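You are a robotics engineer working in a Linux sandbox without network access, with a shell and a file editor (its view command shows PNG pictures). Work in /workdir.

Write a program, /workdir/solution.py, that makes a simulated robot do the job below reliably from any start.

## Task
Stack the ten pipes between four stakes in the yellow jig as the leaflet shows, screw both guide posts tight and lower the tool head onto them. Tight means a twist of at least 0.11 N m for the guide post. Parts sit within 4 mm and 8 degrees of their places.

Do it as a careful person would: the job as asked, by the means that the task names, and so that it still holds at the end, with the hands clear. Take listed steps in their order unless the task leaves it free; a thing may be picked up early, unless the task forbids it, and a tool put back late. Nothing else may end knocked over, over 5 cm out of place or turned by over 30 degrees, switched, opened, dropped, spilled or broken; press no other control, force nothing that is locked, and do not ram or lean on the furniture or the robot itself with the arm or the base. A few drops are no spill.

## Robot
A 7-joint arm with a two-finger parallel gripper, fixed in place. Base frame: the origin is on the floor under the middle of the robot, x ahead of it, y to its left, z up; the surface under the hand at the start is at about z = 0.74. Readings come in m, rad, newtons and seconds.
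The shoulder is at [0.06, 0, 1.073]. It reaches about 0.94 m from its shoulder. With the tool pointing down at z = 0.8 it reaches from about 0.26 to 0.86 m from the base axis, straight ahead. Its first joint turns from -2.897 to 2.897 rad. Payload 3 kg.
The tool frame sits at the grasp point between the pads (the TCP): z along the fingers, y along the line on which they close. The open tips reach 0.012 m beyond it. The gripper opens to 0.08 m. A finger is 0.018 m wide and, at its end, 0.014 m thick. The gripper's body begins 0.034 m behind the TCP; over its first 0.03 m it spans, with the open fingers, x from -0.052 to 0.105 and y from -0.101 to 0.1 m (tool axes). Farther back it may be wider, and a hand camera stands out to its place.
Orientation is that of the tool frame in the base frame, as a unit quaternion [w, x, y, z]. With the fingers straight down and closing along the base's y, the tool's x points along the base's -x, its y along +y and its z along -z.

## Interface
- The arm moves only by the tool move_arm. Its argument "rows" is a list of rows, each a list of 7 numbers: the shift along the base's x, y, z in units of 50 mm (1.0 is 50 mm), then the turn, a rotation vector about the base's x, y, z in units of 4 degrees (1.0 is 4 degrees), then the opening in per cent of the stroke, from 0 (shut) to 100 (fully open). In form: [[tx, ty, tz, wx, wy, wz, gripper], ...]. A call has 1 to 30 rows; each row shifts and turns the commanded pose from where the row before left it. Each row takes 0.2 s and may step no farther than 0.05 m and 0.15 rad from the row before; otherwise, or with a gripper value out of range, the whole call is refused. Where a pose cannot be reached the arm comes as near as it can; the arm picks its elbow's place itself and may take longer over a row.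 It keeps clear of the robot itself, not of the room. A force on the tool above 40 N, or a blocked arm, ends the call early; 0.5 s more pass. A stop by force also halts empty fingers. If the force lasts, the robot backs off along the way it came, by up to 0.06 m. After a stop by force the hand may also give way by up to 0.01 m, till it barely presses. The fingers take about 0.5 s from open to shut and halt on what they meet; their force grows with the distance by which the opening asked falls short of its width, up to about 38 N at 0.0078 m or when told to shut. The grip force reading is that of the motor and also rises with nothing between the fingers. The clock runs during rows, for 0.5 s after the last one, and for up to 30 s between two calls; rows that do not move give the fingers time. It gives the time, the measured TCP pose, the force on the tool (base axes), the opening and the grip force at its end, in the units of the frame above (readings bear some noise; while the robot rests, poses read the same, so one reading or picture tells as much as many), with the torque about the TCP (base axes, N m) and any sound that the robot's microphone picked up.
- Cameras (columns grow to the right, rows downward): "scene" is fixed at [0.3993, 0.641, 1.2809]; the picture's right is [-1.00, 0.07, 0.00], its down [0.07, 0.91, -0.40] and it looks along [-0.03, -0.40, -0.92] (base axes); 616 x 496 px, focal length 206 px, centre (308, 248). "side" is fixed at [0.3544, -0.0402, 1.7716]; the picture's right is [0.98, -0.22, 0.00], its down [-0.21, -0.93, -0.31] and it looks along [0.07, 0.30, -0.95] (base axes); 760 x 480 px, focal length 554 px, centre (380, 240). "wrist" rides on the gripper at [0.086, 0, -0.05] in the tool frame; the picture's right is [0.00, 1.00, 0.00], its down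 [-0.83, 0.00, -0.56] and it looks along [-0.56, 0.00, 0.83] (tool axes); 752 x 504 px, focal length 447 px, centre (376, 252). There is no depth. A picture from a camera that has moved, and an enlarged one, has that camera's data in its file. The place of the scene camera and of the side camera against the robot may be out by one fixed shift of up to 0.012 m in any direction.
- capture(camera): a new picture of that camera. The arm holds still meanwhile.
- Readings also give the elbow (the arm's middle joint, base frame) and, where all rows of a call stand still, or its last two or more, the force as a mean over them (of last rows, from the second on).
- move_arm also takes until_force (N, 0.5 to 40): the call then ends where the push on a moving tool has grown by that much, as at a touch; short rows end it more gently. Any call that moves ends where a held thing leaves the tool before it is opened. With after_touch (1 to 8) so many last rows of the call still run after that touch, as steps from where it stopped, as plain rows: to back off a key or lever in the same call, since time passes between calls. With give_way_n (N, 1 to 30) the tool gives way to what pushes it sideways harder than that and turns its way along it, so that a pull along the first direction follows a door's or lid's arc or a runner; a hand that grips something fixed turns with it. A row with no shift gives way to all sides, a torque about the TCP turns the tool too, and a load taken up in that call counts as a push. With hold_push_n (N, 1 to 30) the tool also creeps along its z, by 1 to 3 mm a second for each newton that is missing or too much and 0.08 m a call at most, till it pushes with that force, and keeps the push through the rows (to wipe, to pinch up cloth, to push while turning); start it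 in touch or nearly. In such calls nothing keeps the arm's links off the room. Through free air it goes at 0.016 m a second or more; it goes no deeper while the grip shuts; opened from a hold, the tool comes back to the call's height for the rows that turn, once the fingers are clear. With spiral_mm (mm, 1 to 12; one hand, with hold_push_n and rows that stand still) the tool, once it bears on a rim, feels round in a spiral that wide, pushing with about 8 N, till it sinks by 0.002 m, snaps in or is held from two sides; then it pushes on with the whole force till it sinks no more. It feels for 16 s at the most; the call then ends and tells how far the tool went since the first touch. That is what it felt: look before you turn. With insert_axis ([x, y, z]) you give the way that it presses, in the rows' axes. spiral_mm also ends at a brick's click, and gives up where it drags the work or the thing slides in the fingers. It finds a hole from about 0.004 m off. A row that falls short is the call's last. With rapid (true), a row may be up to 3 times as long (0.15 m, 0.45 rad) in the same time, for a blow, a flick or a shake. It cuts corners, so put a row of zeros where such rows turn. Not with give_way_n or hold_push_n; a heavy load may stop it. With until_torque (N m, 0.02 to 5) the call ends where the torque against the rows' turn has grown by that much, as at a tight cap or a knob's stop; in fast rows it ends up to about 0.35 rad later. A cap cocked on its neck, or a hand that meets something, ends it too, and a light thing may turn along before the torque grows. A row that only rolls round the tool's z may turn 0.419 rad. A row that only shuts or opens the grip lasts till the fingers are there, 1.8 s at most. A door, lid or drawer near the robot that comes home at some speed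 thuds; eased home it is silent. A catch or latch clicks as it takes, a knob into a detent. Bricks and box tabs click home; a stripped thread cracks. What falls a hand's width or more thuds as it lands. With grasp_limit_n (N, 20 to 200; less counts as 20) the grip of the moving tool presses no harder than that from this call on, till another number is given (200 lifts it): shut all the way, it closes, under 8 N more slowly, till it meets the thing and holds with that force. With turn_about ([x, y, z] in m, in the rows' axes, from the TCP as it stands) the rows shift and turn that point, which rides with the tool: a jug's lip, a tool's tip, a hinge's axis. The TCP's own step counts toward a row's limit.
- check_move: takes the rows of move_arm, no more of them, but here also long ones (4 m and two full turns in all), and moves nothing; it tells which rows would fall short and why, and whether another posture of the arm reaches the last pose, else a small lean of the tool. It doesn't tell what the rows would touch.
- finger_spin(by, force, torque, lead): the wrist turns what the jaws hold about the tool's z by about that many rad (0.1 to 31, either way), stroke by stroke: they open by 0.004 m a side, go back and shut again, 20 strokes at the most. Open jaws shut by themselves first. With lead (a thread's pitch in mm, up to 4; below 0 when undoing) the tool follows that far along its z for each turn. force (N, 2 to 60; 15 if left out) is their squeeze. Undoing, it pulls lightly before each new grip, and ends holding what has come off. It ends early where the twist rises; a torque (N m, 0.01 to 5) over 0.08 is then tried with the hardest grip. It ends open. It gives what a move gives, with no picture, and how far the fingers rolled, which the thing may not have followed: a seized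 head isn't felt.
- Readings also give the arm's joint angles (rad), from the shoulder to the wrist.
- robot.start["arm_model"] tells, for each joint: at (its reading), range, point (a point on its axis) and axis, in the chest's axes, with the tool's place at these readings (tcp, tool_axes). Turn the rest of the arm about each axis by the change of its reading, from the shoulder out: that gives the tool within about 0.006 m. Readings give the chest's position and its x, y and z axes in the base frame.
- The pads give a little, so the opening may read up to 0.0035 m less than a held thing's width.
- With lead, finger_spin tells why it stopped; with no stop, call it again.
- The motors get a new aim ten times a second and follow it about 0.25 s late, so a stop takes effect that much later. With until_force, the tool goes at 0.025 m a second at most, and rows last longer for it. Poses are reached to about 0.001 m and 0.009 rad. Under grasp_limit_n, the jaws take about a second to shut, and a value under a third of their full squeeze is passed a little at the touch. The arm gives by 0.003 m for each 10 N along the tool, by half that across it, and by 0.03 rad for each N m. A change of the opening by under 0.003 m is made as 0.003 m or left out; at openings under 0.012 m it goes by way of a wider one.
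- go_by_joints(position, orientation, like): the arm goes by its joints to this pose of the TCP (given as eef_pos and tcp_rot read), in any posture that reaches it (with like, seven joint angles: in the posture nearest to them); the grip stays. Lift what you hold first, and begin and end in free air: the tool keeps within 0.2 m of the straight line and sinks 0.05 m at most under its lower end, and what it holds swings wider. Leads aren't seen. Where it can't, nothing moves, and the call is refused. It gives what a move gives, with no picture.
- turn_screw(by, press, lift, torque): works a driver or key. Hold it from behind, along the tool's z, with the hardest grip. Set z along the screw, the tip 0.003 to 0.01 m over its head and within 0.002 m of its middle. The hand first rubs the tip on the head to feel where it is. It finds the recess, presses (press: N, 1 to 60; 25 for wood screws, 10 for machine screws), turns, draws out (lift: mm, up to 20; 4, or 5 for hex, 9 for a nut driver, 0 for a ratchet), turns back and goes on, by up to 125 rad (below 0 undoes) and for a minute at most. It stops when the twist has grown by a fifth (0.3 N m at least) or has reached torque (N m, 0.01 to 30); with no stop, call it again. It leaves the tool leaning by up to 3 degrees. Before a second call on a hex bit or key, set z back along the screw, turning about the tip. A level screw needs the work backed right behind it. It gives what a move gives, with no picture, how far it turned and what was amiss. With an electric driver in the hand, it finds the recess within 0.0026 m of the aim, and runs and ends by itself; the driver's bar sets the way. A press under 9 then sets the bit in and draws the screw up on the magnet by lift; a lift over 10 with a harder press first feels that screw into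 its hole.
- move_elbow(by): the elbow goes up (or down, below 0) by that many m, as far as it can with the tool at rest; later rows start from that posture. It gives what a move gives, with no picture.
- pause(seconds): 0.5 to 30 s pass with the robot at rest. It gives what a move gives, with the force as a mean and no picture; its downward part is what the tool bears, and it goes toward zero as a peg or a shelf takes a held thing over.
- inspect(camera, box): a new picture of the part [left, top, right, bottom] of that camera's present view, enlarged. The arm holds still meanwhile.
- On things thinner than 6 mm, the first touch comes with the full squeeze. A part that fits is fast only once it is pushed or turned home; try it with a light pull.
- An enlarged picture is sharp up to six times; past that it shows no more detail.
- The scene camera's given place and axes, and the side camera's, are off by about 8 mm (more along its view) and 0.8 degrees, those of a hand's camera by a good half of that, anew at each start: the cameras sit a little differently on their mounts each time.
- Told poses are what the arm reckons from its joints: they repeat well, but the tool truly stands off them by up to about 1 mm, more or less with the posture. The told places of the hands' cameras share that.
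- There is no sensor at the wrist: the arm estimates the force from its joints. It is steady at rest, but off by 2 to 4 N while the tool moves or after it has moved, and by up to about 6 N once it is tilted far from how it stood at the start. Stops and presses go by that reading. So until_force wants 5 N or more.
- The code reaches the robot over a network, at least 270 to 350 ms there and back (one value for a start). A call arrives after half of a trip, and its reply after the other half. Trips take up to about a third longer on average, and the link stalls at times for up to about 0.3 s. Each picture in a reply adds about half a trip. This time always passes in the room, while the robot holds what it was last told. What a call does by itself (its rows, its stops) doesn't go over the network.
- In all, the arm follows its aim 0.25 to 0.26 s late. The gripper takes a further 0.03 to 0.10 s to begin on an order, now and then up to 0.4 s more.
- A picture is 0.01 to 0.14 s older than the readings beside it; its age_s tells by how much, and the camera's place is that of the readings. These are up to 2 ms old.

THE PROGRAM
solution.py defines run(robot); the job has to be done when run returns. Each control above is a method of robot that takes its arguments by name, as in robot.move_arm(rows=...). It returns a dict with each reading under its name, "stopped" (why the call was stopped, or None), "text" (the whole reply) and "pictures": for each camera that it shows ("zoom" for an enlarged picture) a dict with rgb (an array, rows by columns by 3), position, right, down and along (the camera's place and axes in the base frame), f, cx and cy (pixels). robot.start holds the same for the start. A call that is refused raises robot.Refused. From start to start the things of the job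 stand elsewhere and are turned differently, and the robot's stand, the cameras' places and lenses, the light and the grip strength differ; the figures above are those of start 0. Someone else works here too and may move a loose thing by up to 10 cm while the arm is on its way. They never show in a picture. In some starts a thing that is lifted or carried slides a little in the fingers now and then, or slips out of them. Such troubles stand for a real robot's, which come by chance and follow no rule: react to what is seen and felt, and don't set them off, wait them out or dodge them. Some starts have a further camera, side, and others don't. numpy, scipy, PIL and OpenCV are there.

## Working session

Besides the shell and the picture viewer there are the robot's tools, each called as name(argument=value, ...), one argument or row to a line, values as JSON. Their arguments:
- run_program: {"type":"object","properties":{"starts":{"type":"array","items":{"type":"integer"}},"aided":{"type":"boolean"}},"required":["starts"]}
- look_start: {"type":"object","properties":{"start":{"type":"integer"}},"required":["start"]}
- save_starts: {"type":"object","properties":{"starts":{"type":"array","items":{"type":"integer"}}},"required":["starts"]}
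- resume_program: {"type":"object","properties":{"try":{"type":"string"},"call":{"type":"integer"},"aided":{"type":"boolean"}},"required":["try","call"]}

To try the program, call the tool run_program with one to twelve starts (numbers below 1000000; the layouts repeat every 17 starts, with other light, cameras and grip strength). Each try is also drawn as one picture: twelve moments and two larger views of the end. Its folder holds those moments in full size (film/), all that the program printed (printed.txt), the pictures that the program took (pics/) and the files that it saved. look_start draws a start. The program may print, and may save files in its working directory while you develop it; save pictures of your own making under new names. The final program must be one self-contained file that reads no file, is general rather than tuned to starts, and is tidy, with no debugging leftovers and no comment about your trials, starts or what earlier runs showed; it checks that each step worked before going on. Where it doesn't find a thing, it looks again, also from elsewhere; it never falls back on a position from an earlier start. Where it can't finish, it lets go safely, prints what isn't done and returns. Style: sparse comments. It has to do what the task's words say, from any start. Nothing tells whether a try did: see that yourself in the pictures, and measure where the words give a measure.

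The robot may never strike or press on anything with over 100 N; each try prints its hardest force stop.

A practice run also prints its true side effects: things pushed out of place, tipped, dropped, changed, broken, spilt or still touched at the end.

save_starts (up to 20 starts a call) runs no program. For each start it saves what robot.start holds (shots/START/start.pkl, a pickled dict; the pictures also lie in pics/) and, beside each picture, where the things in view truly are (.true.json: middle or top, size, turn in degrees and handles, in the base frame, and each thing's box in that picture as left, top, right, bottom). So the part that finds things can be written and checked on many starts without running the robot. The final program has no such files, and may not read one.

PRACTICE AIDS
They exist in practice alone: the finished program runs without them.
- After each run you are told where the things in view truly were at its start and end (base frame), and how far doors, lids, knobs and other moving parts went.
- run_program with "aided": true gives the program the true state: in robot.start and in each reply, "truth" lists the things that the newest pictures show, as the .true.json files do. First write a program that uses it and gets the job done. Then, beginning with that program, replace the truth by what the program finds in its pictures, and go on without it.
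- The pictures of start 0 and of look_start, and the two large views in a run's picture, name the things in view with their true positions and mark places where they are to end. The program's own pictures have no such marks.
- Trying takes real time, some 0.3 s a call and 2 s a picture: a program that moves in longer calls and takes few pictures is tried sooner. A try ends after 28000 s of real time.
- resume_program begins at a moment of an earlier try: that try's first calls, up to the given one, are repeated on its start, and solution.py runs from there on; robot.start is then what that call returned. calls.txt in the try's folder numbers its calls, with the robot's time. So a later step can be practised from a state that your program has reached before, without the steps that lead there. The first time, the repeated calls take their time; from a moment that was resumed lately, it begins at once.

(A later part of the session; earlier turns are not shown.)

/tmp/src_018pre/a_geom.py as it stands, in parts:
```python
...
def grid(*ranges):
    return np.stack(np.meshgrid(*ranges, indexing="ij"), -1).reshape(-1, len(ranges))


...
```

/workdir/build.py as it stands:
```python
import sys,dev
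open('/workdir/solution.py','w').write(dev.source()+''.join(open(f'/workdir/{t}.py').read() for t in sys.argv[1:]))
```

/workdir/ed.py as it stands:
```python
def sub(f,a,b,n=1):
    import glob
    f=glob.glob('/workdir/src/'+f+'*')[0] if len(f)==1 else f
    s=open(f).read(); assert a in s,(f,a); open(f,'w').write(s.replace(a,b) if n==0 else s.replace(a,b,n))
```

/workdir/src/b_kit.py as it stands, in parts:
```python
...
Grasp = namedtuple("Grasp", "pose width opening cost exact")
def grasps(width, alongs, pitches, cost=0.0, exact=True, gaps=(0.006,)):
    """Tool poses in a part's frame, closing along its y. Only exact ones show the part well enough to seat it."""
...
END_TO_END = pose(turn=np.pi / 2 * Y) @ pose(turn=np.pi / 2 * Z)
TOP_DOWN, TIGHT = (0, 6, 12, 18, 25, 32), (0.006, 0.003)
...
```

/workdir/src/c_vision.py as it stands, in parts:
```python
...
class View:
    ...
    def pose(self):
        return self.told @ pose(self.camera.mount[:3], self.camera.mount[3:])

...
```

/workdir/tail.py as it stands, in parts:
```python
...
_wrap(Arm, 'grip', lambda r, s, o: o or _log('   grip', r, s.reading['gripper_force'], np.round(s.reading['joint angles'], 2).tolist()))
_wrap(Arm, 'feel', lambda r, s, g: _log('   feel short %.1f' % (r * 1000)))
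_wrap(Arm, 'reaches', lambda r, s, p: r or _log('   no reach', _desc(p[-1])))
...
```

```bash
cd /workdir && cat ed.py t_cover.py mock.py && awk 'length>120{print FILENAME": "FNR": "length}' src/*.py
```

```text
def sub(f,a,b,n=1):
    import glob
    f=glob.glob('/workdir/src/'+f+'*')[0] if len(f)==1 else f
    s=open(f).read(); assert a in s,(f,a); open(f,'w').write(s.replace(a,b) if n==0 else s.replace(a,b,n))
"""t_cover.py kind seed n : planner coverage for dropped parts"""
import sys
from mock import *
kind={'stake':STAKE,'post':POST,'pipe':PIPE}[sys.argv[1]]
def drop(b,part,rng,zone):
    things=b.things(part); low=[t for t in things if t.kind is not PIPE or t in b.seated()]
    while True:
        x,y=rng.uniform(*zone[0]),rng.uniform(*zone[1]); yaw=rng.uniform(0,2*np.pi)
        def rest(x,y):
            best=None
            for tilt in (0,2,-2,4,-4,7,-7,10,-10,14,-14,20,-20):
                T=b.frame@pose((x,y,0),yaw*Z)@pose(turn=(90+tilt)*DEG*Y); sk=placed(T,kind.skin)
                zs=np.arange(.005,.05,.0005); P=sk+zs[:,None,None]*Z
                d=np.min([P[...,2]-TABLE]+[t.distance(P,.001) for t in low if t.reaches_into(P.min((0,1)),P.max((0,1)))],0).min(1)
                ok=np.flatnonzero(d>-2e-4)
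                if len(ok) and (best is None or zs[ok[0]]<best[0]): best=zs[ok[0]],shifted(T,zs[ok[0]]*Z)
            return best
        r=rest(x,y)
        if r is None or r[0]>kind.girth/2+.016 or gaps(placed(r[1],kind.skin),things).min()<-.001: continue
        T=r[1]
        if rng.uniform()<.7:
            side=unit(np.cross(Z,axis(T)))*rng.choice((1,-1))
            for d in np.arange(0,rng.uniform(0,.15),.001):
                if gaps(placed(shifted(T,.001*side),kind.skin),things).min()<-4e-4: break
                T=shifted(T,.001*side)
        return T
for i in (map(int,sys.argv[2].split(",")) if "," in sys.argv[2] else range(int(sys.argv[2]),int(sys.argv[2])+int(sys.argv[3]))):
    rng=np.random.default_rng(i); n=int(rng.integers(17)); job=make(n); job.quiet=True; b=job.bench
    class Stop_(Exception): pass
    seats=[s for s in b.seats if s.kind is kind]; k=int(rng.integers(len(seats)))
    while True:
        b.match()
        if all(s.part for s in b.seats[:b.seats.index(seats[k])]): break
        if kind is POST:
            s=[s for s in b.seats if not s.part][0]; p=[p for p in b.loose() if p.kind is s.kind][0]; p.pose=s.rest
            h=[p for p in b.parts if p.kind is HEAD][0]
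            if b.in_the_way(h): h.pose=b.frame@pose((0,-.15,.065),np.pi/2*Z)
        else: job.step()
    job.tight={s for s in b.seats if s.kind is POST and s.part}
    part=sorted([p for p in b.loose() if p.kind is kind],key=lambda p:origin(p.pose)@axis(b.frame,1))[0]
    part.pose=drop(b,part,rng,{STAKE:((-.47,.1),(-.11,.12)),POST:((-.2,.45),(-.1,.12)),PIPE:((-.3,.3),(-.13,.13))}[kind])
    Fi=np.linalg.inv(b.frame); d='%s %s'%((placed(Fi,origin(part.pose))*1e3).round(),(rotated(Fi,axis(part.pose))*100).round())
    job.hops=[]; t=time.time(); res='ok'; P0=part.pose
    try:
        for _ in range(12):
            b.match()
            if part in b.seated(): break
            s=[s for s in seats if not s.part][0]
            if not job.fill(s): res='FAIL'; break
        else: res='LOOP'
    except (Trouble,Upset) as e: res=str(e)
    print(i,'L',n,k,d,res,''.join(h[0][1].upper() if h[1] else h[0][1] for h in job.hops),'%.0fs'%(time.time()-t),flush=True)
    if res=='FAIL' and ',' in sys.argv[2]:
        mov=[o for o in b.loose() if o is not part]; st=b.stop(part,b.source(part),False,mov); rows=[]
        nm=lambda t:t.kind.name if t.kind else [k for k,v in globals().items() if v is t.shape][0]
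        near=[t for t in st.things if np.linalg.norm(origin(t.pose)-origin(part.pose))<.5]
        for g,gr in enumerate(st.grasps):
            pts,room=hand_points(gr.opening)
            for t in np.flatnonzero(np.isfinite(st.costs[g]))[:60]:
                P=placed(st.tools[g,t],pts); d=gaps(P,near,room,.005).min()
                rows.append((d,g,t))
        rows.sort(reverse=True)
        for d,g,t in rows[:3]:
            gr=st.grasps[g]; pts,room=hand_points(gr.opening); tool=st.tools[g,t]; P=placed(st.spot.around(tool),pts)
            w=min(near,key=lambda o:(o.distance(P,.01)-room).min())
            print('    %.1f'%(d*1e3),gr.width,(origin(gr.pose)*1e3).round(),desc(tool),nm(w),'%.1f'%((w.distance(P,.01)-room).min()*1e3),'cost %.1f'%st.crowding(gr,tool),'arm %.0f'%(gaps(forearm_points(tool),st.things,.06,.1).min()*1e3),[nm(o) for o in st.spot.blockers(gr,tool,mov)])
from dev import *
import warnings
exec(source())
class Refused(Exception): pass
class Mock:
    Refused=Refused
    def __init__(s):
        s.T=pose((.293,.4576,1.1))@DOWN; s.w=.08; s.start=s.read(); s.n=0; s.job=None; s.trace=[]
    def read(s,st=None):
        q=Rotation.from_matrix(s.T[:3,:3]).as_quat()
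        return {'eef_pos':origin(s.T).tolist(),'tcp_rot':np.roll(q,1).tolist(),'width':s.w,'stopped':st,'joint angles':[0]*7,'text':''}
    def check_move(s,rows):
        assert len(rows)<=30; return {'text':'every row is in reach'}
    def move_arm(s,rows,**k):
        assert 1<=len(rows)<=30,len(rows)
        for r in rows:
            r=np.array(r); assert np.linalg.norm(r[:3])<=1 and np.linalg.norm(r[3:6])*4*DEG<=.15,r
            s.T=shifted(turned(s.T,r[3:6]*4*DEG),r[:3]*.05); s.w=r[6]*.0008 or s.held; s.n+=1; s.trace.append(s.T)
        return s.read()
    def finger_spin(s,**k): return s.read('the twist at the wrist rose to the torque asked for')
def desc(T):
    q=polar(T); return 'tilt %2.0f yaw %4.0f span %.3f'%(np.hypot(q[3],q[4])/DEG,q[5]/DEG+45,np.linalg.norm(wrist_of(T)[0]))
class MJob(Job):
    quiet=False
    def confirm(s,part,sigma): pass
    def sight_along(s,seat,pipe): s.travel(seat.hand_above(-0.1*Z+0.03*X)); pipe.pose=seat.rest; s.sighted.add(pipe)
    def survey(s,*a): s.bench.match()
    def aim_at(s,spot,goal): return goal@np.linalg.inv(s.in_hand)
    def lower(s,spot,goal):
        s.travel(shifted(goal @ np.linalg.inv(s.in_hand), (spot.depth + 0.018) * Z)); s.arm.move(s.aim_at(spot,goal)); return True
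    def carry(s,part,hold):
        s.arm.robot.held=hold.grasp.width; Fi=np.linalg.inv(s.bench.frame); n=s.arm.robot.n; t=time.time()-s.t0
        super().carry(part,hold); s.t0=time.time()
        s.hops.append((part.kind.name,hold.spot in s.bench.seats))
        if not s.quiet: print(part.kind.name[:5],(placed(Fi,origin(hold.start))*1000).round(),desc(hold.start@hold.grasp.pose),'->',(placed(Fi,origin(hold.goal))*1000).round(),desc(hold.goal@hold.grasp.pose),'g',(origin(hold.grasp.pose)*1000).round(),'rows',s.arm.robot.n-n,'zmax %.2f'%max(T[2,3] for T in s.arm.robot.trace[n+8:]),'t%.1f'%t)
def make(n):
    import json
    T=[t for c in('scene','side','wrist') for f in glob.glob(f'/workdir/shots/{n}/pics/*{c}.true.json') for t in (lambda d:d['things'] if isinstance(d,dict) else d)(json.load(open(f)))]
    J=np.array([t for t in T if t['name']=='guide post'][0]['centre'])-.4*U+.045*V; J[2]=.75
    r=Mock(); job=MJob(r); b=job.bench=Bench(Thing(JIG,pose(J,-45*DEG*Z))); job.t0=time.time(); job.hops=[]
    for u in(-.2624,.2624):
        for k in range(-2,3): b.parts.append(Thing(PIPE.shape,b.frame@pose((u,k*.064,.0315),np.pi/2*Y),PIPE))
    for v in(-.0825,-.0275,.0275,.0825): b.parts.append(Thing(STAKE.shape,pose(b.point(-.4,v,.0435)),STAKE))
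    for v in(-.045,.045): b.parts.append(Thing(POST.shape,pose(b.point(.4,v,.1425)),POST))
    h=[t for t in T if 'head' in t['name']][0]
    b.parts.append(Thing(HEAD.shape,pose([*h['centre'][:2],.805],(h['yaw']+90)*DEG*Z),HEAD))
    b.note_holders(); job.set_up=lambda:0; return job
if __name__=='__main__':
    for n in sys.argv[1:]:
        job=make(n); print('layout',n,origin(job.bench.frame)); job.quiet=len(sys.argv)>3
        try: job.work()
        except Trouble as e: print('TROUBLE',e)
        print(len(job.hops),job.arm.robot.n*.2)
src/c_vision.py: 209: 121
src/e_plan.py: 68: 122
src/e_plan.py: 83: 121
src/e_plan.py: 135: 121
src/f_job.py: 57: 124
```

```bash
cd /workdir && cp -r src /tmp/src_021pre && cat > /tmp/e1.py <<'E'
from ed import sub
sub('b','''    + grasps(0.012, (0, 0.012, 0.022, 0.031), (90, 70, -70, -90), 0.5, False, TIGHT)
    + [Grasp(pose((-0.007, aside, 0)) @ END_TO_END, 0.075, 0.08, 4 + 200 * abs(aside), False)
       for aside in (0, 0.004, -0.004, 0.007, -0.007)],''','''    + grasps(0.012, (0, 0.012, 0.022), (90, 70, -70, -90), 0.5, False, TIGHT)
    + grasps(0.012, [0.03], (90, 70, -70, -90), 2.5, False, TIGHT)
    + [Grasp(pose((-depth, aside, 0)) @ END_TO_END, 0.075, 0.08, 1 + 400 * depth + 200 * abs(aside), False)
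       for depth, aside in grid((0.007, 0.0088), (0, 0.004, -0.004, 0.007, -0.007))],''')
E
PYTHONPATH=/workdir python /tmp/e1.py && (timeout 560 python t_cover.py post 0 14 > /tmp/cp.txt 2>&1 &  timeout 560 python t_cover.py pipe 0 20 > /tmp/cq.txt 2>&1; wait); cat /tmp/cp.txt /tmp/cq.txt
```

```text
0 L 14 1 [-25. -91.  11.] [99. 10.  0.] FAIL  5s
1 L 8 1 [ 378. -187.   25.] [ 92. -31. -24.] ok U 0s
2 L 14 0 [193.  59.  28.] [38. 92.  3.] ok UuU 5s
3 L 13 0 [-10. -99.  11.] [ 99. -17.  -3.] FAIL U 5s
4 L 12 1 [186. -20.  28.] [ 32. -94.  12.] ok uU 2s
5 L 11 1 [-171.  -25.   27.] [-84.  54.   7.] ok U 1s
6 L 7 1 [439.  41.  11.] [-46. -89.   0.] ok uU 2s
7 L 16 1 [382.  71.  17.] [16. 99.  0.] ok uU 3s
8 L 12 0 [442. -30.  11.] [ 24. -97.  -3.] ok UuU 2s
9 L 7 1 [397. -93.  11.] [-92.  38.   0.] ok U 0s
10 L 13 1 [133. -70.  23.] [-37. -93.   0.] ok ooU 23s
11 L 2 0 [125.  32.  23.] [98. 18.  0.] FAIL U 2s
12 L 10 0 [400.  94.  16.] [ 91.  39. -17.] ok UuU 2s
13 L 15 1 [366.  79.  11.] [ -7. 100.   0.] ok uU 2s
0 L 14 6 [-74.  98.  16.] [ 99. -12.   0.] FAIL III 6s
1 L 8 5 [ -9. 125.  16.] [ 97. -24.   0.] FAIL IIII 6s
2 L 14 2 [-121.   82.   26.] [ 83.  54. -12.] ok IIIIIIIiI 4s
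3 L 13 0 [-118.  -94.   16.] [ 99. -17.   0.] ok IIIIIIIIIiI 5s
4 L 12 9 [  7. 124.  19.] [87. 49.  3.] FAIL  5s
5 L 11 8 [179.   3.  28.] [-22.  96. -17.] ok IiI 3s
6 L 7 5 [-138.   99.   33.] [-63.  74. -24.] ok IIIII 1s
7 L 16 6 [-120.   97.   16.] [100.   3.   0.] ok IIIiI 4s
8 L 12 3 [-76. -98.  16.] [-99.  13.   0.] ok IIIIIIiI 7s
9 L 7 8 [130. 108.  25.] [ 64. -77.   3.] ok IiI 3s
10 L 13 9 [-175.   85.   31.] [ 58.  79. -17.] ok iI 2s
11 L 2 1 [-123.  -91.   25.] [ 23. -96. -12.] ok IIIIIIIIoI 7s
12 L 10 2 [152. -80.  32.] [96. 22. 17.] ok I 0s
13 L 15 8 [-140.  102.   26.] [ 86.  49. -12.] ok IiI 3s
14 L 2 8 [ 148. -113.   16.] [-60. -80.   0.] ok IoiI 8s
15 L 15 6 [-150.   78.   31.] [ -5.  98. -17.] ok I 0s
16 L 9 5 [118. 147.  16.] [100.  -9.   0.] FAIL IIII 5s
17 L 12 8 [189. -26.  32.] [29. 94. 17.] ok I 1s
18 L 15 3 [130. -57.  28.] [87. 50.  0.] ok I 1s
19 L 10 4 [156. -11.  32.] [ 17. -97. -17.] ok II 1s
```

```bash
cd /workdir && python build.py tail && python mock.py 3 7 11 15 | tail -8
```

```text
layout 3 [0.548  0.3927 0.74  ]
17 253.4
layout 7 [0.513  0.4277 0.74  ]
17 252.20000000000002
layout 11 [0.477  0.4627 0.74  ]
17 251.8
layout 15 [0.442  0.4277 0.74  ]
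17 252.60000000000002
```

run_program(
  starts=[319,323,331,332,333,334,335,336,337,338,339,340],
  aided=true,
)

```text
start 319: the program ran to its end; ended at 101 s after 37 calls; force stops 0; side effects: stake is still touched; picture: runs/021_start319/film.png
truly, at the start (base frame, m): short pipe middle [0.204, 0.556, 0.771], turned 45.0 degrees; short pipe middle [0.574, 0.185, 0.771], turned 45.0 degrees; short pipe middle [0.247, 0.603, 0.771], turned 45.0 degrees; short pipe middle [0.616, 0.234, 0.771], turned 45.0 degrees; short pipe middle [0.289, 0.652, 0.771], turned 45.0 degrees; short pipe middle [0.662, 0.279, 0.771], turned 45.0 degrees; short pipe middle [0.337, 0.694, 0.771], turned 45.0 degrees; short pipe middle [0.705, 0.326, 0.771], turned 45.0 degrees; short pipe middle [0.38, 0.742, 0.771], turned 45.0 degrees; short pipe middle [0.757, 0.365, 0.771], turned 45.0 degrees; blue stake middle [0.136, 0.688, 0.783], turned -45.0 degrees; blue stake middle [0.175, 0.727, 0.783], turned -45.0 degrees; blue stake middle [0.214, 0.765, 0.783], turned -45.0 degrees; blue stake middle [0.253, 0.804, 0.783], turned -45.0 degrees; red tool head middle [0.384, 0.321, 0.783], turned -47.0 degrees; guide post middle [0.728, 0.148, 0.854], turned -45.0 degrees
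truly, at the end (base frame, m): short pipe middle [0.204, 0.556, 0.771], turned 45.0 degrees; short pipe middle [0.574, 0.185, 0.771], turned 45.0 degrees; short pipe middle [0.247, 0.603, 0.771], turned 45.0 degrees; short pipe middle [0.616, 0.234, 0.771], turned 45.0 degrees; short pipe middle [0.289, 0.652, 0.771], turned 45.0 degrees; short pipe middle [0.662, 0.279, 0.771], turned 45.0 degrees; short pipe middle [0.337, 0.694, 0.771], turned 45.0 degrees; short pipe middle [0.705, 0.326, 0.771], turned 45.0 degrees; short pipe middle [0.38, 0.742, 0.771], turned 45.0 degrees; short pipe middle [0.757, 0.365, 0.771], turned 45.0 degrees; blue stake middle [0.568, 0.436, 0.808], turned -59.0 degrees; blue stake middle [0.175, 0.727, 0.783], turned -45.0 degrees; blue stake middle [0.214, 0.765, 0.783], turned -45.0 degrees; blue stake middle [0.253, 0.804, 0.783], turned -45.0 degrees; red tool head middle [0.384, 0.321, 0.783], turned -47.0 degrees; guide post middle [0.728, 0.148, 0.854], turned -45.0 degrees
['CRASH ^^^^^^^^^^^^^^^^^^^^^^^^^^^^^\n  File "solution.py", line 1453, in g\n    if after: after(r, *a, **k)\n              ~~~~~^^^^^^^^^^^^\nTypeError: <lambda>() takes 3 positional arguments but 4 were given\n', '10 pipe 246.3 4 stake 319.1 1 head 231.0 1 post 279.8'] [1.2 0.5 0.5]

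start 323: the program ran to its end; ended at 115 s after 37 calls; force stops 0; side effects: stake is still touched; picture: runs/021_start323/film.png
truly, at the start (base frame, m): short pipe middle [0.204, 0.414, 0.771], turned 45.0 degrees; short pipe middle [0.574, 0.044, 0.771], turned 45.0 degrees; short pipe middle [0.247, 0.462, 0.771], turned 45.0 degrees; short pipe middle [0.616, 0.093, 0.771], turned 45.0 degrees; short pipe middle [0.289, 0.51, 0.771], turned 45.0 degrees; short pipe middle [0.662, 0.137, 0.771], turned 45.0 degrees; short pipe middle [0.337, 0.553, 0.771], turned 45.0 degrees; short pipe middle [0.705, 0.185, 0.771], turned 45.0 degrees; short pipe middle [0.379, 0.601, 0.771], turned 45.0 degrees; short pipe middle [0.757, 0.223, 0.771], turned 45.0 degrees; blue stake middle [0.136, 0.546, 0.783], turned -45.0 degrees; blue stake middle [0.175, 0.585, 0.783], turned -45.0 degrees; blue stake middle [0.214, 0.624, 0.783], turned -45.0 degrees; blue stake middle [0.253, 0.663, 0.783], turned -45.0 degrees; red tool head middle [0.371, 0.22, 0.783], turned -44.0 degrees; guide post middle [0.728, 0.007, 0.854], turned -45.0 degrees
truly, at the end (base frame, m): short pipe middle [0.204, 0.414, 0.771], turned 45.0 degrees; short pipe middle [0.574, 0.044, 0.771], turned 45.0 degrees; short pipe middle [0.247, 0.462, 0.771], turned 45.0 degrees; short pipe middle [0.616, 0.093, 0.771], turned 45.0 degrees; short pipe middle [0.289, 0.51, 0.771], turned 45.0 degrees; short pipe middle [0.662, 0.137, 0.771], turned 45.0 degrees; short pipe middle [0.337, 0.553, 0.771], turned 45.0 degrees; short pipe middle [0.705, 0.185, 0.771], turned 45.0 degrees; short pipe middle [0.379, 0.601, 0.771], turned 45.0 degrees; short pipe middle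 [0.757, 0.223, 0.771], turned 45.0 degrees; blue stake middle [0.568, 0.295, 0.79], turned -60.0 degrees; blue stake middle [0.175, 0.585, 0.783], turned -45.0 degrees; blue stake middle [0.214, 0.624, 0.783], turned -45.0 degrees; blue stake middle [0.253, 0.663, 0.783], turned -45.0 degrees; red tool head middle [0.371, 0.22, 0.783], turned -44.0 degrees; guide post middle [0.728, 0.007, 0.854], turned -45.0 degrees
['CRASH ^^^^^^^^^^^^^^^^^^^^^^^^^^^^^\n  File "solution.py", line 1453, in g\n    if after: after(r, *a, **k)\n              ~~~~~^^^^^^^^^^^^\nTypeError: <lambda>() takes 3 positional arguments but 4 were given\n', '10 pipe 246.6 4 stake 319.1 1 head 215.0 1 post 279.8'] [0.9 0.7 0.5]

start 331: the program ran to its end; ended at 102 s after 37 calls; force stops 0; side effects: stake is still touched; picture: runs/021_start331/film.png
truly, at the start (base frame, m): short pipe middle [0.168, 0.52, 0.771], turned 45.0 degrees; short pipe middle [0.539, 0.15, 0.771], turned 45.0 degrees; short pipe middle [0.212, 0.568, 0.771], turned 45.0 degrees; short pipe middle [0.58, 0.199, 0.771], turned 45.0 degrees; short pipe middle [0.254, 0.616, 0.771], turned 45.0 degrees; short pipe middle [0.626, 0.243, 0.771], turned 45.0 degrees; short pipe middle [0.301, 0.659, 0.771], turned 45.0 degrees; short pipe middle [0.669, 0.291, 0.771], turned 45.0 degrees; short pipe middle [0.344, 0.707, 0.771], turned 45.0 degrees; short pipe middle [0.721, 0.33, 0.771], turned 45.0 degrees; blue stake middle [0.101, 0.652, 0.783], turned -45.0 degrees; blue stake middle [0.14, 0.691, 0.783], turned -45.0 degrees; blue stake middle [0.179, 0.73, 0.783], turned -45.0 degrees; blue stake middle [0.217, 0.769, 0.783], turned -45.0 degrees; red tool head middle [0.326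, 0.331, 0.783], turned -49.0 degrees; guide post middle [0.693, 0.113, 0.854], turned -45.0 degrees
truly, at the end (base frame, m): short pipe middle [0.168, 0.52, 0.771], turned 45.0 degrees; short pipe middle [0.539, 0.15, 0.771], turned 45.0 degrees; short pipe middle [0.212, 0.568, 0.771], turned 45.0 degrees; short pipe middle [0.58, 0.199, 0.771], turned 45.0 degrees; short pipe middle [0.254, 0.616, 0.771], turned 45.0 degrees; short pipe middle [0.626, 0.243, 0.771], turned 45.0 degrees; short pipe middle [0.301, 0.659, 0.771], turned 45.0 degrees; short pipe middle [0.669, 0.291, 0.771], turned 45.0 degrees; short pipe middle [0.344, 0.707, 0.771], turned 45.0 degrees; short pipe middle [0.721, 0.33, 0.771], turned 45.0 degrees; blue stake middle [0.533, 0.402, 0.809], turned -45.0 degrees; blue stake middle [0.14, 0.691, 0.783], turned -45.0 degrees; blue stake middle [0.179, 0.73, 0.783], turned -45.0 degrees; blue stake middle [0.217, 0.769, 0.783], turned -45.0 degrees; red tool head middle [0.326, 0.331, 0.783], turned -49.0 degrees; guide post middle [0.693, 0.113, 0.854], turned -45.0 degrees
['CRASH ^^^^^^^^^^^^^^^^^^^^^^^^^^^^^\n  File "solution.py", line 1453, in g\n    if after: after(r, *a, **k)\n              ~~~~~^^^^^^^^^^^^\nTypeError: <lambda>() takes 3 positional arguments but 4 were given\n', '10 pipe 245.7 4 stake 319.7 1 head 217.8 1 post 279.8'] [1.4 0.4 0.3]

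start 332: the program ran to its end; ended at 104 s after 37 calls; force stops 0; side effects: stake is still touched; picture: runs/021_start332/film.png
truly, at the start (base frame, m): short pipe middle [0.274, 0.485, 0.771], turned 45.0 degrees; short pipe middle [0.645, 0.114, 0.771], turned 45.0 degrees; short pipe middle [0.318, 0.532, 0.771], turned 45.0 degrees; short pipe middle [0.687, 0.163, 0.771], turned 45.0 degrees; short pipe middle [0.36, 0.581, 0.771], turned 45.0 degrees; short pipe middle [0.732, 0.208, 0.771], turned 45.0 degrees; short pipe middle [0.407, 0.624, 0.771], turned 45.0 degrees; short pipe middle [0.775, 0.255, 0.771], turned 45.0 degrees; short pipe middle [0.45, 0.671, 0.771], turned 45.0 degrees; short pipe middle [0.827, 0.294, 0.771], turned 45.0 degrees; blue stake middle [0.207, 0.617, 0.783], turned -45.0 degrees; blue stake middle [0.246, 0.656, 0.783], turned -45.0 degrees; blue stake middle [0.285, 0.695, 0.783], turned -45.0 degrees; blue stake middle [0.324, 0.734, 0.783], turned -45.0 degrees; red tool head middle [0.468, 0.297, 0.783], turned 148.0 degrees; guide post middle [0.799, 0.078, 0.854], turned -45.0 degrees
truly, at the end (base frame, m): short pipe middle [0.274, 0.485, 0.771], turned 45.0 degrees; short pipe middle [0.645, 0.114, 0.771], turned 45.0 degrees; short pipe middle [0.318, 0.532, 0.771], turned 45.0 degrees; short pipe middle [0.687, 0.163, 0.771], turned 45.0 degrees; short pipe middle [0.36, 0.581, 0.771], turned 45.0 degrees; short pipe middle [0.732, 0.208, 0.771], turned 45.0 degrees; short pipe middle [0.407, 0.624, 0.771], turned 45.0 degrees; short pipe middle [0.775, 0.255, 0.771], turned 45.0 degrees; short pipe middle [0.45, 0.671, 0.771], turned 45.0 degrees; short pipe middle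 [0.827, 0.294, 0.771], turned 45.0 degrees; blue stake middle [0.639, 0.366, 0.79], turned -60.0 degrees; blue stake middle [0.246, 0.656, 0.783], turned -45.0 degrees; blue stake middle [0.285, 0.695, 0.783], turned -45.0 degrees; blue stake middle [0.324, 0.734, 0.783], turned -45.0 degrees; red tool head middle [0.468, 0.297, 0.783], turned 148.0 degrees; guide post middle [0.799, 0.078, 0.854], turned -45.0 degrees
['CRASH ^^^^^^^^^^^^^^^^^^^^^^^^^^^^^\n  File "solution.py", line 1453, in g\n    if after: after(r, *a, **k)\n              ~~~~~^^^^^^^^^^^^\nTypeError: <lambda>() takes 3 positional arguments but 4 were given\n', '10 pipe 245.6 4 stake 319.1 1 head 200.5 1 post 279.8'] [1.  0.5 0.3]

start 333: the program ran to its end; ended at 100 s after 37 calls; force stops 0; side effects: stake is still touched; picture: runs/021_start333/film.png
truly, at the start (base frame, m): short pipe middle [0.133, 0.556, 0.771], turned 45.0 degrees; short pipe middle [0.504, 0.185, 0.771], turned 45.0 degrees; short pipe middle [0.176, 0.603, 0.771], turned 45.0 degrees; short pipe middle [0.545, 0.234, 0.771], turned 45.0 degrees; short pipe middle [0.218, 0.652, 0.771], turned 45.0 degrees; short pipe middle [0.591, 0.279, 0.771], turned 45.0 degrees; short pipe middle [0.266, 0.694, 0.771], turned 45.0 degrees; short pipe middle [0.634, 0.326, 0.771], turned 45.0 degrees; short pipe middle [0.309, 0.742, 0.771], turned 45.0 degrees; short pipe middle [0.686, 0.365, 0.771], turned 45.0 degrees; blue stake middle [0.066, 0.688, 0.783], turned -45.0 degrees; blue stake middle [0.104, 0.727, 0.783], turned -45.0 degrees; blue stake middle [0.143, 0.765, 0.783], turned -45.0 degrees; blue stake middle [0.182, 0.804, 0.783], turned -45.0 degrees; red tool head middle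 [0.31, 0.332, 0.783], turned -43.0 degrees; guide post middle [0.658, 0.148, 0.854], turned -45.0 degrees
truly, at the end (base frame, m): short pipe middle [0.133, 0.556, 0.771], turned 45.0 degrees; short pipe middle [0.504, 0.185, 0.771], turned 45.0 degrees; short pipe middle [0.176, 0.603, 0.771], turned 45.0 degrees; short pipe middle [0.545, 0.234, 0.771], turned 45.0 degrees; short pipe middle [0.218, 0.652, 0.771], turned 45.0 degrees; short pipe middle [0.591, 0.279, 0.771], turned 45.0 degrees; short pipe middle [0.266, 0.694, 0.771], turned 45.0 degrees; short pipe middle [0.634, 0.326, 0.771], turned 45.0 degrees; short pipe middle [0.309, 0.742, 0.771], turned 45.0 degrees; short pipe middle [0.686, 0.365, 0.771], turned 45.0 degrees; blue stake middle [0.497, 0.436, 0.809], turned -60.0 degrees; blue stake middle [0.104, 0.727, 0.783], turned -45.0 degrees; blue stake middle [0.143, 0.765, 0.783], turned -45.0 degrees; blue stake middle [0.182, 0.804, 0.783], turned -45.0 degrees; red tool head middle [0.31, 0.332, 0.783], turned -43.0 degrees; guide post middle [0.658, 0.148, 0.854], turned -45.0 degrees
['CRASH ^^^^^^^^^^^^^^^^^^^^^^^^^^^^^\n  File "solution.py", line 1453, in g\n    if after: after(r, *a, **k)\n              ~~~~~^^^^^^^^^^^^\nTypeError: <lambda>() takes 3 positional arguments but 4 were given\n', '10 pipe 245.7 4 stake 319.7 1 head 226.1 1 post 279.8'] [1.4 0.3 0.3]

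start 334: the program ran to its end; ended at 111 s after 37 calls; force stops 0; side effects: stake is still touched; picture: runs/021_start334/film.png
truly, at the start (base frame, m): short pipe middle [0.204, 0.556, 0.771], turned 45.0 degrees; short pipe middle [0.574, 0.185, 0.771], turned 45.0 degrees; short pipe middle [0.247, 0.603, 0.771], turned 45.0 degrees; short pipe middle [0.616, 0.234, 0.771], turned 45.0 degrees; short pipe middle [0.289, 0.652, 0.771], turned 45.0 degrees; short pipe middle [0.662, 0.279, 0.771], turned 45.0 degrees; short pipe middle [0.337, 0.694, 0.771], turned 45.0 degrees; short pipe middle [0.705, 0.326, 0.771], turned 45.0 degrees; short pipe middle [0.38, 0.742, 0.771], turned 45.0 degrees; short pipe middle [0.757, 0.365, 0.771], turned 45.0 degrees; blue stake middle [0.136, 0.688, 0.783], turned -45.0 degrees; blue stake middle [0.175, 0.727, 0.783], turned -45.0 degrees; blue stake middle [0.214, 0.765, 0.783], turned -45.0 degrees; blue stake middle [0.253, 0.804, 0.783], turned -45.0 degrees; red tool head middle [0.381, 0.361, 0.783], turned -44.0 degrees; guide post middle [0.728, 0.148, 0.854], turned -45.0 degrees
truly, at the end (base frame, m): short pipe middle [0.204, 0.556, 0.771], turned 45.0 degrees; short pipe middle [0.574, 0.185, 0.771], turned 45.0 degrees; short pipe middle [0.247, 0.603, 0.771], turned 45.0 degrees; short pipe middle [0.616, 0.234, 0.771], turned 45.0 degrees; short pipe middle [0.289, 0.652, 0.771], turned 45.0 degrees; short pipe middle [0.662, 0.279, 0.771], turned 45.0 degrees; short pipe middle [0.337, 0.694, 0.771], turned 45.0 degrees; short pipe middle [0.705, 0.326, 0.771], turned 45.0 degrees; short pipe middle [0.38, 0.742, 0.771], turned 45.0 degrees; short pipe middle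 [0.757, 0.365, 0.771], turned 45.0 degrees; blue stake middle [0.568, 0.437, 0.809], turned -45.0 degrees; blue stake middle [0.175, 0.727, 0.783], turned -45.0 degrees; blue stake middle [0.214, 0.765, 0.783], turned -45.0 degrees; blue stake middle [0.253, 0.804, 0.783], turned -45.0 degrees; red tool head middle [0.381, 0.361, 0.783], turned -44.0 degrees; guide post middle [0.728, 0.148, 0.854], turned -45.0 degrees
['CRASH ^^^^^^^^^^^^^^^^^^^^^^^^^^^^^\n  File "solution.py", line 1453, in g\n    if after: after(r, *a, **k)\n              ~~~~~^^^^^^^^^^^^\nTypeError: <lambda>() takes 3 positional arguments but 4 were given\n', '10 pipe 246.3 4 stake 319.1 1 head 210.2 1 post 279.8'] [1.5 0.6 0.4]

start 335: the program ran to its end; ended at 94 s after 37 calls; force stops 0; side effects: tool head is still touched; picture: runs/021_start335/film.png
truly, at the start (base frame, m): short pipe middle [0.31, 0.52, 0.771], turned 45.0 degrees; short pipe middle [0.68, 0.15, 0.771], turned 45.0 degrees; short pipe middle [0.353, 0.568, 0.771], turned 45.0 degrees; short pipe middle [0.722, 0.199, 0.771], turned 45.0 degrees; short pipe middle [0.395, 0.616, 0.771], turned 45.0 degrees; short pipe middle [0.768, 0.243, 0.771], turned 45.0 degrees; short pipe middle [0.443, 0.659, 0.771], turned 45.0 degrees; short pipe middle [0.811, 0.291, 0.771], turned 45.0 degrees; short pipe middle [0.486, 0.707, 0.771], turned 45.0 degrees; short pipe middle [0.863, 0.329, 0.771], turned 45.0 degrees; blue stake middle [0.242, 0.652, 0.783], turned -45.0 degrees; blue stake middle [0.281, 0.691, 0.783], turned -45.0 degrees; blue stake middle [0.32, 0.73, 0.783], turned -45.0 degrees; blue stake middle [0.359, 0.769, 0.783], turned -45.0 degrees; red tool head middle [0.515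, 0.333, 0.783], turned 176.0 degrees; guide post middle [0.834, 0.113, 0.854], turned -45.0 degrees
truly, at the end (base frame, m): short pipe middle [0.31, 0.52, 0.771], turned 45.0 degrees; short pipe middle [0.68, 0.15, 0.771], turned 45.0 degrees; short pipe middle [0.353, 0.568, 0.771], turned 45.0 degrees; short pipe middle [0.722, 0.199, 0.771], turned 45.0 degrees; short pipe middle [0.395, 0.616, 0.771], turned 45.0 degrees; short pipe middle [0.768, 0.243, 0.771], turned 45.0 degrees; short pipe middle [0.443, 0.659, 0.771], turned 45.0 degrees; short pipe middle [0.811, 0.291, 0.771], turned 45.0 degrees; short pipe middle [0.486, 0.707, 0.771], turned 45.0 degrees; short pipe middle [0.863, 0.329, 0.771], turned 45.0 degrees; blue stake middle [0.242, 0.652, 0.783], turned -45.0 degrees; blue stake middle [0.281, 0.691, 0.783], turned -45.0 degrees; blue stake middle [0.32, 0.73, 0.783], turned -45.0 degrees; blue stake middle [0.359, 0.769, 0.783], turned -45.0 degrees; red tool head middle [0.467, 0.326, 0.784], turned 135.0 degrees; guide post middle [0.834, 0.113, 0.854], turned -45.0 degrees
['CRASH ^^^^^^^^^^^^^^^^^^^^^^^^^^^^^\n  File "solution.py", line 1453, in g\n    if after: after(r, *a, **k)\n              ~~~~~^^^^^^^^^^^^\nTypeError: <lambda>() takes 3 positional arguments but 4 were given\n', '10 pipe 246.6 4 stake 319.1 1 head 219.4 1 post 279.8'] [1.2 0.3 0.3]

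start 336: the program ran to its end; ended at 109 s after 38 calls; force stops 0; side effects: stake is still touched; picture: runs/021_start336/film.png
truly, at the start (base frame, m): short pipe middle [0.204, 0.556, 0.771], turned 45.0 degrees; short pipe middle [0.574, 0.185, 0.771], turned 45.0 degrees; short pipe middle [0.247, 0.603, 0.771], turned 45.0 degrees; short pipe middle [0.616, 0.234, 0.771], turned 45.0 degrees; short pipe middle [0.289, 0.652, 0.771], turned 45.0 degrees; short pipe middle [0.662, 0.279, 0.771], turned 45.0 degrees; short pipe middle [0.337, 0.694, 0.771], turned 45.0 degrees; short pipe middle [0.705, 0.326, 0.771], turned 45.0 degrees; short pipe middle [0.379, 0.742, 0.771], turned 45.0 degrees; short pipe middle [0.757, 0.365, 0.771], turned 45.0 degrees; blue stake middle [0.136, 0.688, 0.783], turned -45.0 degrees; blue stake middle [0.175, 0.727, 0.783], turned -45.0 degrees; blue stake middle [0.214, 0.765, 0.783], turned -45.0 degrees; blue stake middle [0.253, 0.804, 0.783], turned -45.0 degrees; red tool head middle [0.384, 0.321, 0.783], turned -47.0 degrees; guide post middle [0.728, 0.148, 0.854], turned -45.0 degrees
truly, at the end (base frame, m): short pipe middle [0.204, 0.556, 0.771], turned 45.0 degrees; short pipe middle [0.574, 0.185, 0.771], turned 45.0 degrees; short pipe middle [0.247, 0.603, 0.771], turned 45.0 degrees; short pipe middle [0.616, 0.234, 0.771], turned 45.0 degrees; short pipe middle [0.289, 0.652, 0.771], turned 45.0 degrees; short pipe middle [0.662, 0.279, 0.771], turned 45.0 degrees; short pipe middle [0.337, 0.694, 0.771], turned 45.0 degrees; short pipe middle [0.705, 0.326, 0.771], turned 45.0 degrees; short pipe middle [0.379, 0.742, 0.771], turned 45.0 degrees; short pipe middle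 [0.757, 0.365, 0.771], turned 45.0 degrees; blue stake middle [0.568, 0.436, 0.79], turned -45.0 degrees; blue stake middle [0.175, 0.727, 0.783], turned -45.0 degrees; blue stake middle [0.214, 0.765, 0.783], turned -45.0 degrees; blue stake middle [0.253, 0.804, 0.783], turned -45.0 degrees; red tool head middle [0.384, 0.321, 0.783], turned -47.0 degrees; guide post middle [0.728, 0.148, 0.854], turned -45.0 degrees
['CRASH ^^^^^^^^^^^^^^^^^^^^^^^^^^^^^\n  File "solution.py", line 1453, in g\n    if after: after(r, *a, **k)\n              ~~~~~^^^^^^^^^^^^\nTypeError: <lambda>() takes 3 positional arguments but 4 were given\n', '10 pipe 246.3 4 stake 319.1 1 head 231.0 1 post 279.8'] [1.5 0.8 0.5]

start 337: the program ran to its end; ended at 118 s after 37 calls; force stops 0; side effects: stake is still touched; picture: runs/021_start337/film.png
truly, at the start (base frame, m): short pipe middle [0.274, 0.485, 0.771], turned 45.0 degrees; short pipe middle [0.645, 0.114, 0.771], turned 45.0 degrees; short pipe middle [0.318, 0.532, 0.771], turned 45.0 degrees; short pipe middle [0.686, 0.163, 0.771], turned 45.0 degrees; short pipe middle [0.36, 0.581, 0.771], turned 45.0 degrees; short pipe middle [0.732, 0.208, 0.771], turned 45.0 degrees; short pipe middle [0.407, 0.624, 0.771], turned 45.0 degrees; short pipe middle [0.775, 0.256, 0.771], turned 45.0 degrees; short pipe middle [0.45, 0.671, 0.771], turned 45.0 degrees; short pipe middle [0.827, 0.294, 0.771], turned 45.0 degrees; blue stake middle [0.207, 0.617, 0.783], turned -45.0 degrees; blue stake middle [0.246, 0.656, 0.783], turned -45.0 degrees; blue stake middle [0.285, 0.695, 0.783], turned -45.0 degrees; blue stake middle [0.324, 0.734, 0.783], turned -45.0 degrees; red tool head middle [0.459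, 0.273, 0.783], turned -51.0 degrees; guide post middle [0.799, 0.078, 0.854], turned -45.0 degrees
truly, at the end (base frame, m): short pipe middle [0.274, 0.485, 0.771], turned 45.0 degrees; short pipe middle [0.645, 0.114, 0.771], turned 45.0 degrees; short pipe middle [0.318, 0.532, 0.771], turned 45.0 degrees; short pipe middle [0.686, 0.163, 0.771], turned 45.0 degrees; short pipe middle [0.36, 0.581, 0.771], turned 45.0 degrees; short pipe middle [0.732, 0.208, 0.771], turned 45.0 degrees; short pipe middle [0.407, 0.624, 0.771], turned 45.0 degrees; short pipe middle [0.775, 0.256, 0.771], turned 45.0 degrees; short pipe middle [0.45, 0.671, 0.771], turned 45.0 degrees; short pipe middle [0.827, 0.294, 0.771], turned 45.0 degrees; blue stake middle [0.639, 0.366, 0.79], turned -60.0 degrees; blue stake middle [0.246, 0.656, 0.783], turned -45.0 degrees; blue stake middle [0.285, 0.695, 0.783], turned -45.0 degrees; blue stake middle [0.324, 0.734, 0.783], turned -45.0 degrees; red tool head middle [0.459, 0.273, 0.783], turned -51.0 degrees; guide post middle [0.799, 0.078, 0.854], turned -45.0 degrees
['CRASH ^^^^^^^^^^^^^^^^^^^^^^^^^^^^^\n  File "solution.py", line 1453, in g\n    if after: after(r, *a, **k)\n              ~~~~~^^^^^^^^^^^^\nTypeError: <lambda>() takes 3 positional arguments but 4 were given\n', '10 pipe 245.6 4 stake 319.1 1 head 216.5 1 post 279.8'] [1.  0.5 0.4]

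start 338: the program ran to its end; ended at 102 s after 37 calls; force stops 0; side effects: stake is still touched; picture: runs/021_start338/film.png
truly, at the start (base frame, m): short pipe middle [0.168, 0.52, 0.771], turned 45.0 degrees; short pipe middle [0.539, 0.15, 0.771], turned 45.0 degrees; short pipe middle [0.212, 0.568, 0.771], turned 45.0 degrees; short pipe middle [0.58, 0.199, 0.771], turned 45.0 degrees; short pipe middle [0.254, 0.616, 0.771], turned 45.0 degrees; short pipe middle [0.626, 0.243, 0.771], turned 45.0 degrees; short pipe middle [0.301, 0.659, 0.771], turned 45.0 degrees; short pipe middle [0.669, 0.291, 0.771], turned 45.0 degrees; short pipe middle [0.344, 0.707, 0.771], turned 45.0 degrees; short pipe middle [0.721, 0.329, 0.771], turned 45.0 degrees; blue stake middle [0.101, 0.652, 0.783], turned -45.0 degrees; blue stake middle [0.14, 0.691, 0.783], turned -45.0 degrees; blue stake middle [0.179, 0.73, 0.783], turned -45.0 degrees; blue stake middle [0.218, 0.769, 0.783], turned -45.0 degrees; red tool head middle [0.354, 0.284, 0.783], turned -48.0 degrees; guide post middle [0.693, 0.113, 0.854], turned -45.0 degrees
truly, at the end (base frame, m): short pipe middle [0.168, 0.52, 0.771], turned 45.0 degrees; short pipe middle [0.539, 0.15, 0.771], turned 45.0 degrees; short pipe middle [0.212, 0.568, 0.771], turned 45.0 degrees; short pipe middle [0.58, 0.199, 0.771], turned 45.0 degrees; short pipe middle [0.254, 0.616, 0.771], turned 45.0 degrees; short pipe middle [0.626, 0.243, 0.771], turned 45.0 degrees; short pipe middle [0.301, 0.659, 0.771], turned 45.0 degrees; short pipe middle [0.669, 0.291, 0.771], turned 45.0 degrees; short pipe middle [0.344, 0.707, 0.771], turned 45.0 degrees; short pipe middle [0.721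, 0.329, 0.771], turned 45.0 degrees; blue stake middle [0.533, 0.402, 0.81], turned -59.0 degrees; blue stake middle [0.14, 0.691, 0.783], turned -45.0 degrees; blue stake middle [0.179, 0.73, 0.783], turned -45.0 degrees; blue stake middle [0.218, 0.769, 0.783], turned -45.0 degrees; red tool head middle [0.354, 0.284, 0.783], turned -48.0 degrees; guide post middle [0.693, 0.113, 0.854], turned -45.0 degrees
['CRASH ^^^^^^^^^^^^^^^^^^^^^^^^^^^^^\n  File "solution.py", line 1453, in g\n    if after: after(r, *a, **k)\n              ~~~~~^^^^^^^^^^^^\nTypeError: <lambda>() takes 3 positional arguments but 4 were given\n', '10 pipe 245.7 5 stake 319.1 1 head 230.3 1 post 279.8'] [1.1 0.7 0.5]

start 339: the program ran to its end; ended at 106 s after 38 calls; force stops 0; side effects: stake is still touched; picture: runs/021_start339/film.png
truly, at the start (base frame, m): short pipe middle [0.204, 0.485, 0.771], turned 45.0 degrees; short pipe middle [0.574, 0.114, 0.771], turned 45.0 degrees; short pipe middle [0.247, 0.532, 0.771], turned 45.0 degrees; short pipe middle [0.616, 0.163, 0.771], turned 45.0 degrees; short pipe middle [0.289, 0.581, 0.771], turned 45.0 degrees; short pipe middle [0.662, 0.208, 0.771], turned 45.0 degrees; short pipe middle [0.337, 0.624, 0.771], turned 45.0 degrees; short pipe middle [0.705, 0.256, 0.771], turned 45.0 degrees; short pipe middle [0.379, 0.671, 0.771], turned 45.0 degrees; short pipe middle [0.757, 0.294, 0.771], turned 45.0 degrees; blue stake middle [0.136, 0.617, 0.783], turned -45.0 degrees; blue stake middle [0.175, 0.656, 0.783], turned -45.0 degrees; blue stake middle [0.214, 0.695, 0.783], turned -45.0 degrees; blue stake middle [0.253, 0.734, 0.783], turned -45.0 degrees; red tool head middle [0.404, 0.312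, 0.783], turned 144.0 degrees; guide post middle [0.728, 0.078, 0.854], turned -45.0 degrees
truly, at the end (base frame, m): short pipe middle [0.204, 0.485, 0.771], turned 45.0 degrees; short pipe middle [0.574, 0.114, 0.771], turned 45.0 degrees; short pipe middle [0.247, 0.532, 0.771], turned 45.0 degrees; short pipe middle [0.616, 0.163, 0.771], turned 45.0 degrees; short pipe middle [0.289, 0.581, 0.771], turned 45.0 degrees; short pipe middle [0.662, 0.208, 0.771], turned 45.0 degrees; short pipe middle [0.337, 0.624, 0.771], turned 45.0 degrees; short pipe middle [0.705, 0.256, 0.771], turned 45.0 degrees; short pipe middle [0.379, 0.671, 0.771], turned 45.0 degrees; short pipe middle [0.757, 0.294, 0.771], turned 45.0 degrees; blue stake middle [0.568, 0.366, 0.79], turned -60.0 degrees; blue stake middle [0.175, 0.656, 0.783], turned -45.0 degrees; blue stake middle [0.214, 0.695, 0.783], turned -45.0 degrees; blue stake middle [0.253, 0.734, 0.783], turned -45.0 degrees; red tool head middle [0.404, 0.312, 0.783], turned 144.0 degrees; guide post middle [0.728, 0.078, 0.854], turned -45.0 degrees
['CRASH ^^^^^^^^^^^^^^^^^^^^^^^^^^^^^\n  File "solution.py", line 1453, in g\n    if after: after(r, *a, **k)\n              ~~~~~^^^^^^^^^^^^\nTypeError: <lambda>() takes 3 positional arguments but 4 were given\n', '10 pipe 246.6 4 stake 319.1 1 head 191.0 1 post 279.8'] [1.4 0.9 0.3]

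start 340: the program ran to its end; ended at 104 s after 38 calls; force stops 0; side effects: stake is still touched; picture: runs/021_start340/film.png
truly, at the start (base frame, m): short pipe middle [0.204, 0.414, 0.771], turned 45.0 degrees; short pipe middle [0.574, 0.044, 0.771], turned 45.0 degrees; short pipe middle [0.247, 0.462, 0.771], turned 45.0 degrees; short pipe middle [0.616, 0.093, 0.771], turned 45.0 degrees; short pipe middle [0.289, 0.51, 0.771], turned 45.0 degrees; short pipe middle [0.662, 0.137, 0.771], turned 45.0 degrees; short pipe middle [0.337, 0.553, 0.771], turned 45.0 degrees; short pipe middle [0.705, 0.185, 0.771], turned 45.0 degrees; short pipe middle [0.379, 0.601, 0.771], turned 45.0 degrees; short pipe middle [0.757, 0.223, 0.771], turned 45.0 degrees; blue stake middle [0.136, 0.546, 0.783], turned -45.0 degrees; blue stake middle [0.175, 0.585, 0.783], turned -45.0 degrees; blue stake middle [0.214, 0.624, 0.783], turned -45.0 degrees; blue stake middle [0.253, 0.663, 0.783], turned -45.0 degrees; red tool head middle [0.371, 0.22, 0.783], turned -44.0 degrees; guide post middle [0.728, 0.007, 0.854], turned -45.0 degrees
truly, at the end (base frame, m): short pipe middle [0.204, 0.414, 0.771], turned 45.0 degrees; short pipe middle [0.574, 0.044, 0.771], turned 45.0 degrees; short pipe middle [0.247, 0.462, 0.771], turned 45.0 degrees; short pipe middle [0.616, 0.093, 0.771], turned 45.0 degrees; short pipe middle [0.289, 0.51, 0.771], turned 45.0 degrees; short pipe middle [0.662, 0.137, 0.771], turned 45.0 degrees; short pipe middle [0.337, 0.553, 0.771], turned 45.0 degrees; short pipe middle [0.705, 0.185, 0.771], turned 45.0 degrees; short pipe middle [0.379, 0.601, 0.771], turned 45.0 degrees; short pipe middle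 [0.757, 0.223, 0.771], turned 45.0 degrees; blue stake middle [0.568, 0.295, 0.79], turned -60.0 degrees; blue stake middle [0.175, 0.585, 0.783], turned -45.0 degrees; blue stake middle [0.214, 0.624, 0.783], turned -45.0 degrees; blue stake middle [0.253, 0.663, 0.783], turned -45.0 degrees; red tool head middle [0.371, 0.22, 0.783], turned -44.0 degrees; guide post middle [0.728, 0.007, 0.854], turned -45.0 degrees
['CRASH ^^^^^^^^^^^^^^^^^^^^^^^^^^^^^\n  File "solution.py", line 1453, in g\n    if after: after(r, *a, **k)\n              ~~~~~^^^^^^^^^^^^\nTypeError: <lambda>() takes 3 positional arguments but 4 were given\n', '10 pipe 246.6 4 stake 319.1 1 head 215.0 1 post 279.8'] [1.3 0.8 0.2]
```

```bash
cd /workdir && sed -i "s/_wrap(Arm, 'feel', lambda r, s, g: /_wrap(Arm, 'feel', lambda r, s, *g: /" tail.py && python build.py tail && tail -n 12 runs/021_start319/log.txt | cut -c1-260 && for s in 331 333 334 338 323; do grep -h "until_force" runs/021_start$s/log.txt | tail -1 | cut -c1-200; done; grep -h -B1 -A1 "hold_push" runs/01[5-7]_start30[1-6]/log.txt | cut -c1-170 | head -30
```

```text
 100.0 END short pipe [-208.8    1.   -19. ] 45.0 0
 100.0 END short pipe [202.6   1.  -19. ] 45.0 0
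 100.0 END short pipe [-204.5   64.6  -19. ] 45.0 0
 100.0 END short pipe [199.8  64.6 -19. ] 45.0 0
 100.0 END short pipe [-208.   128.9  -19. ] 45.0 0
 100.0 END short pipe [209.  128.9 -19. ] 45.0 0
 100.0 END blue stake [ 0.2  0.5 19. ] -59.0 1
 100.0 END blue stake [-317.4   18.4   -6. ] -45.0 0
 100.0 END blue stake [-316.7  -17.2   -6. ] -45.0 0
 100.0 END blue stake [-316.7   38.    -6. ] -45.0 0
 100.0 END red tool head [  34.4 -165.9 -157. ] -47.0 0
 100.0 END guide post [276. -45.  -8.] -45.0 0
 100.5    move_arm {'until_force': 7.5} z 0.8215 F [-1.6, -1.1, 1.4] Tz 0.01 w 0.0113 stopped in row 11: TOUCH 
  98.8    move_arm {'until_force': 7.5} z 0.8216 F [-0.3, 0.5, 1.9] Tz -0.09 w 0.0114 stopped in row 11: TOUCH 
 109.8    move_arm {'until_force': 7.5} z 0.8208 F [0.0, 0.0, -0.4] Tz 0.27 w 0.0117 stopped in row 11: TOUCH 
 101.2    move_arm {'until_force': 7.5} z 0.8212 F [0.3, 0.2, -2.5] Tz -0.03 w 0.0116 stopped in row 10: TOUCH 
 114.2    move_arm {'until_force': 7.5} z 0.8010 F [-0.3, -0.1, 0.3] Tz 0.14 w 0.0112 stopped in row 18: TOUCH grep: runs/01[5-7]_start30[1-6]/log.txt: No such file or directory
```

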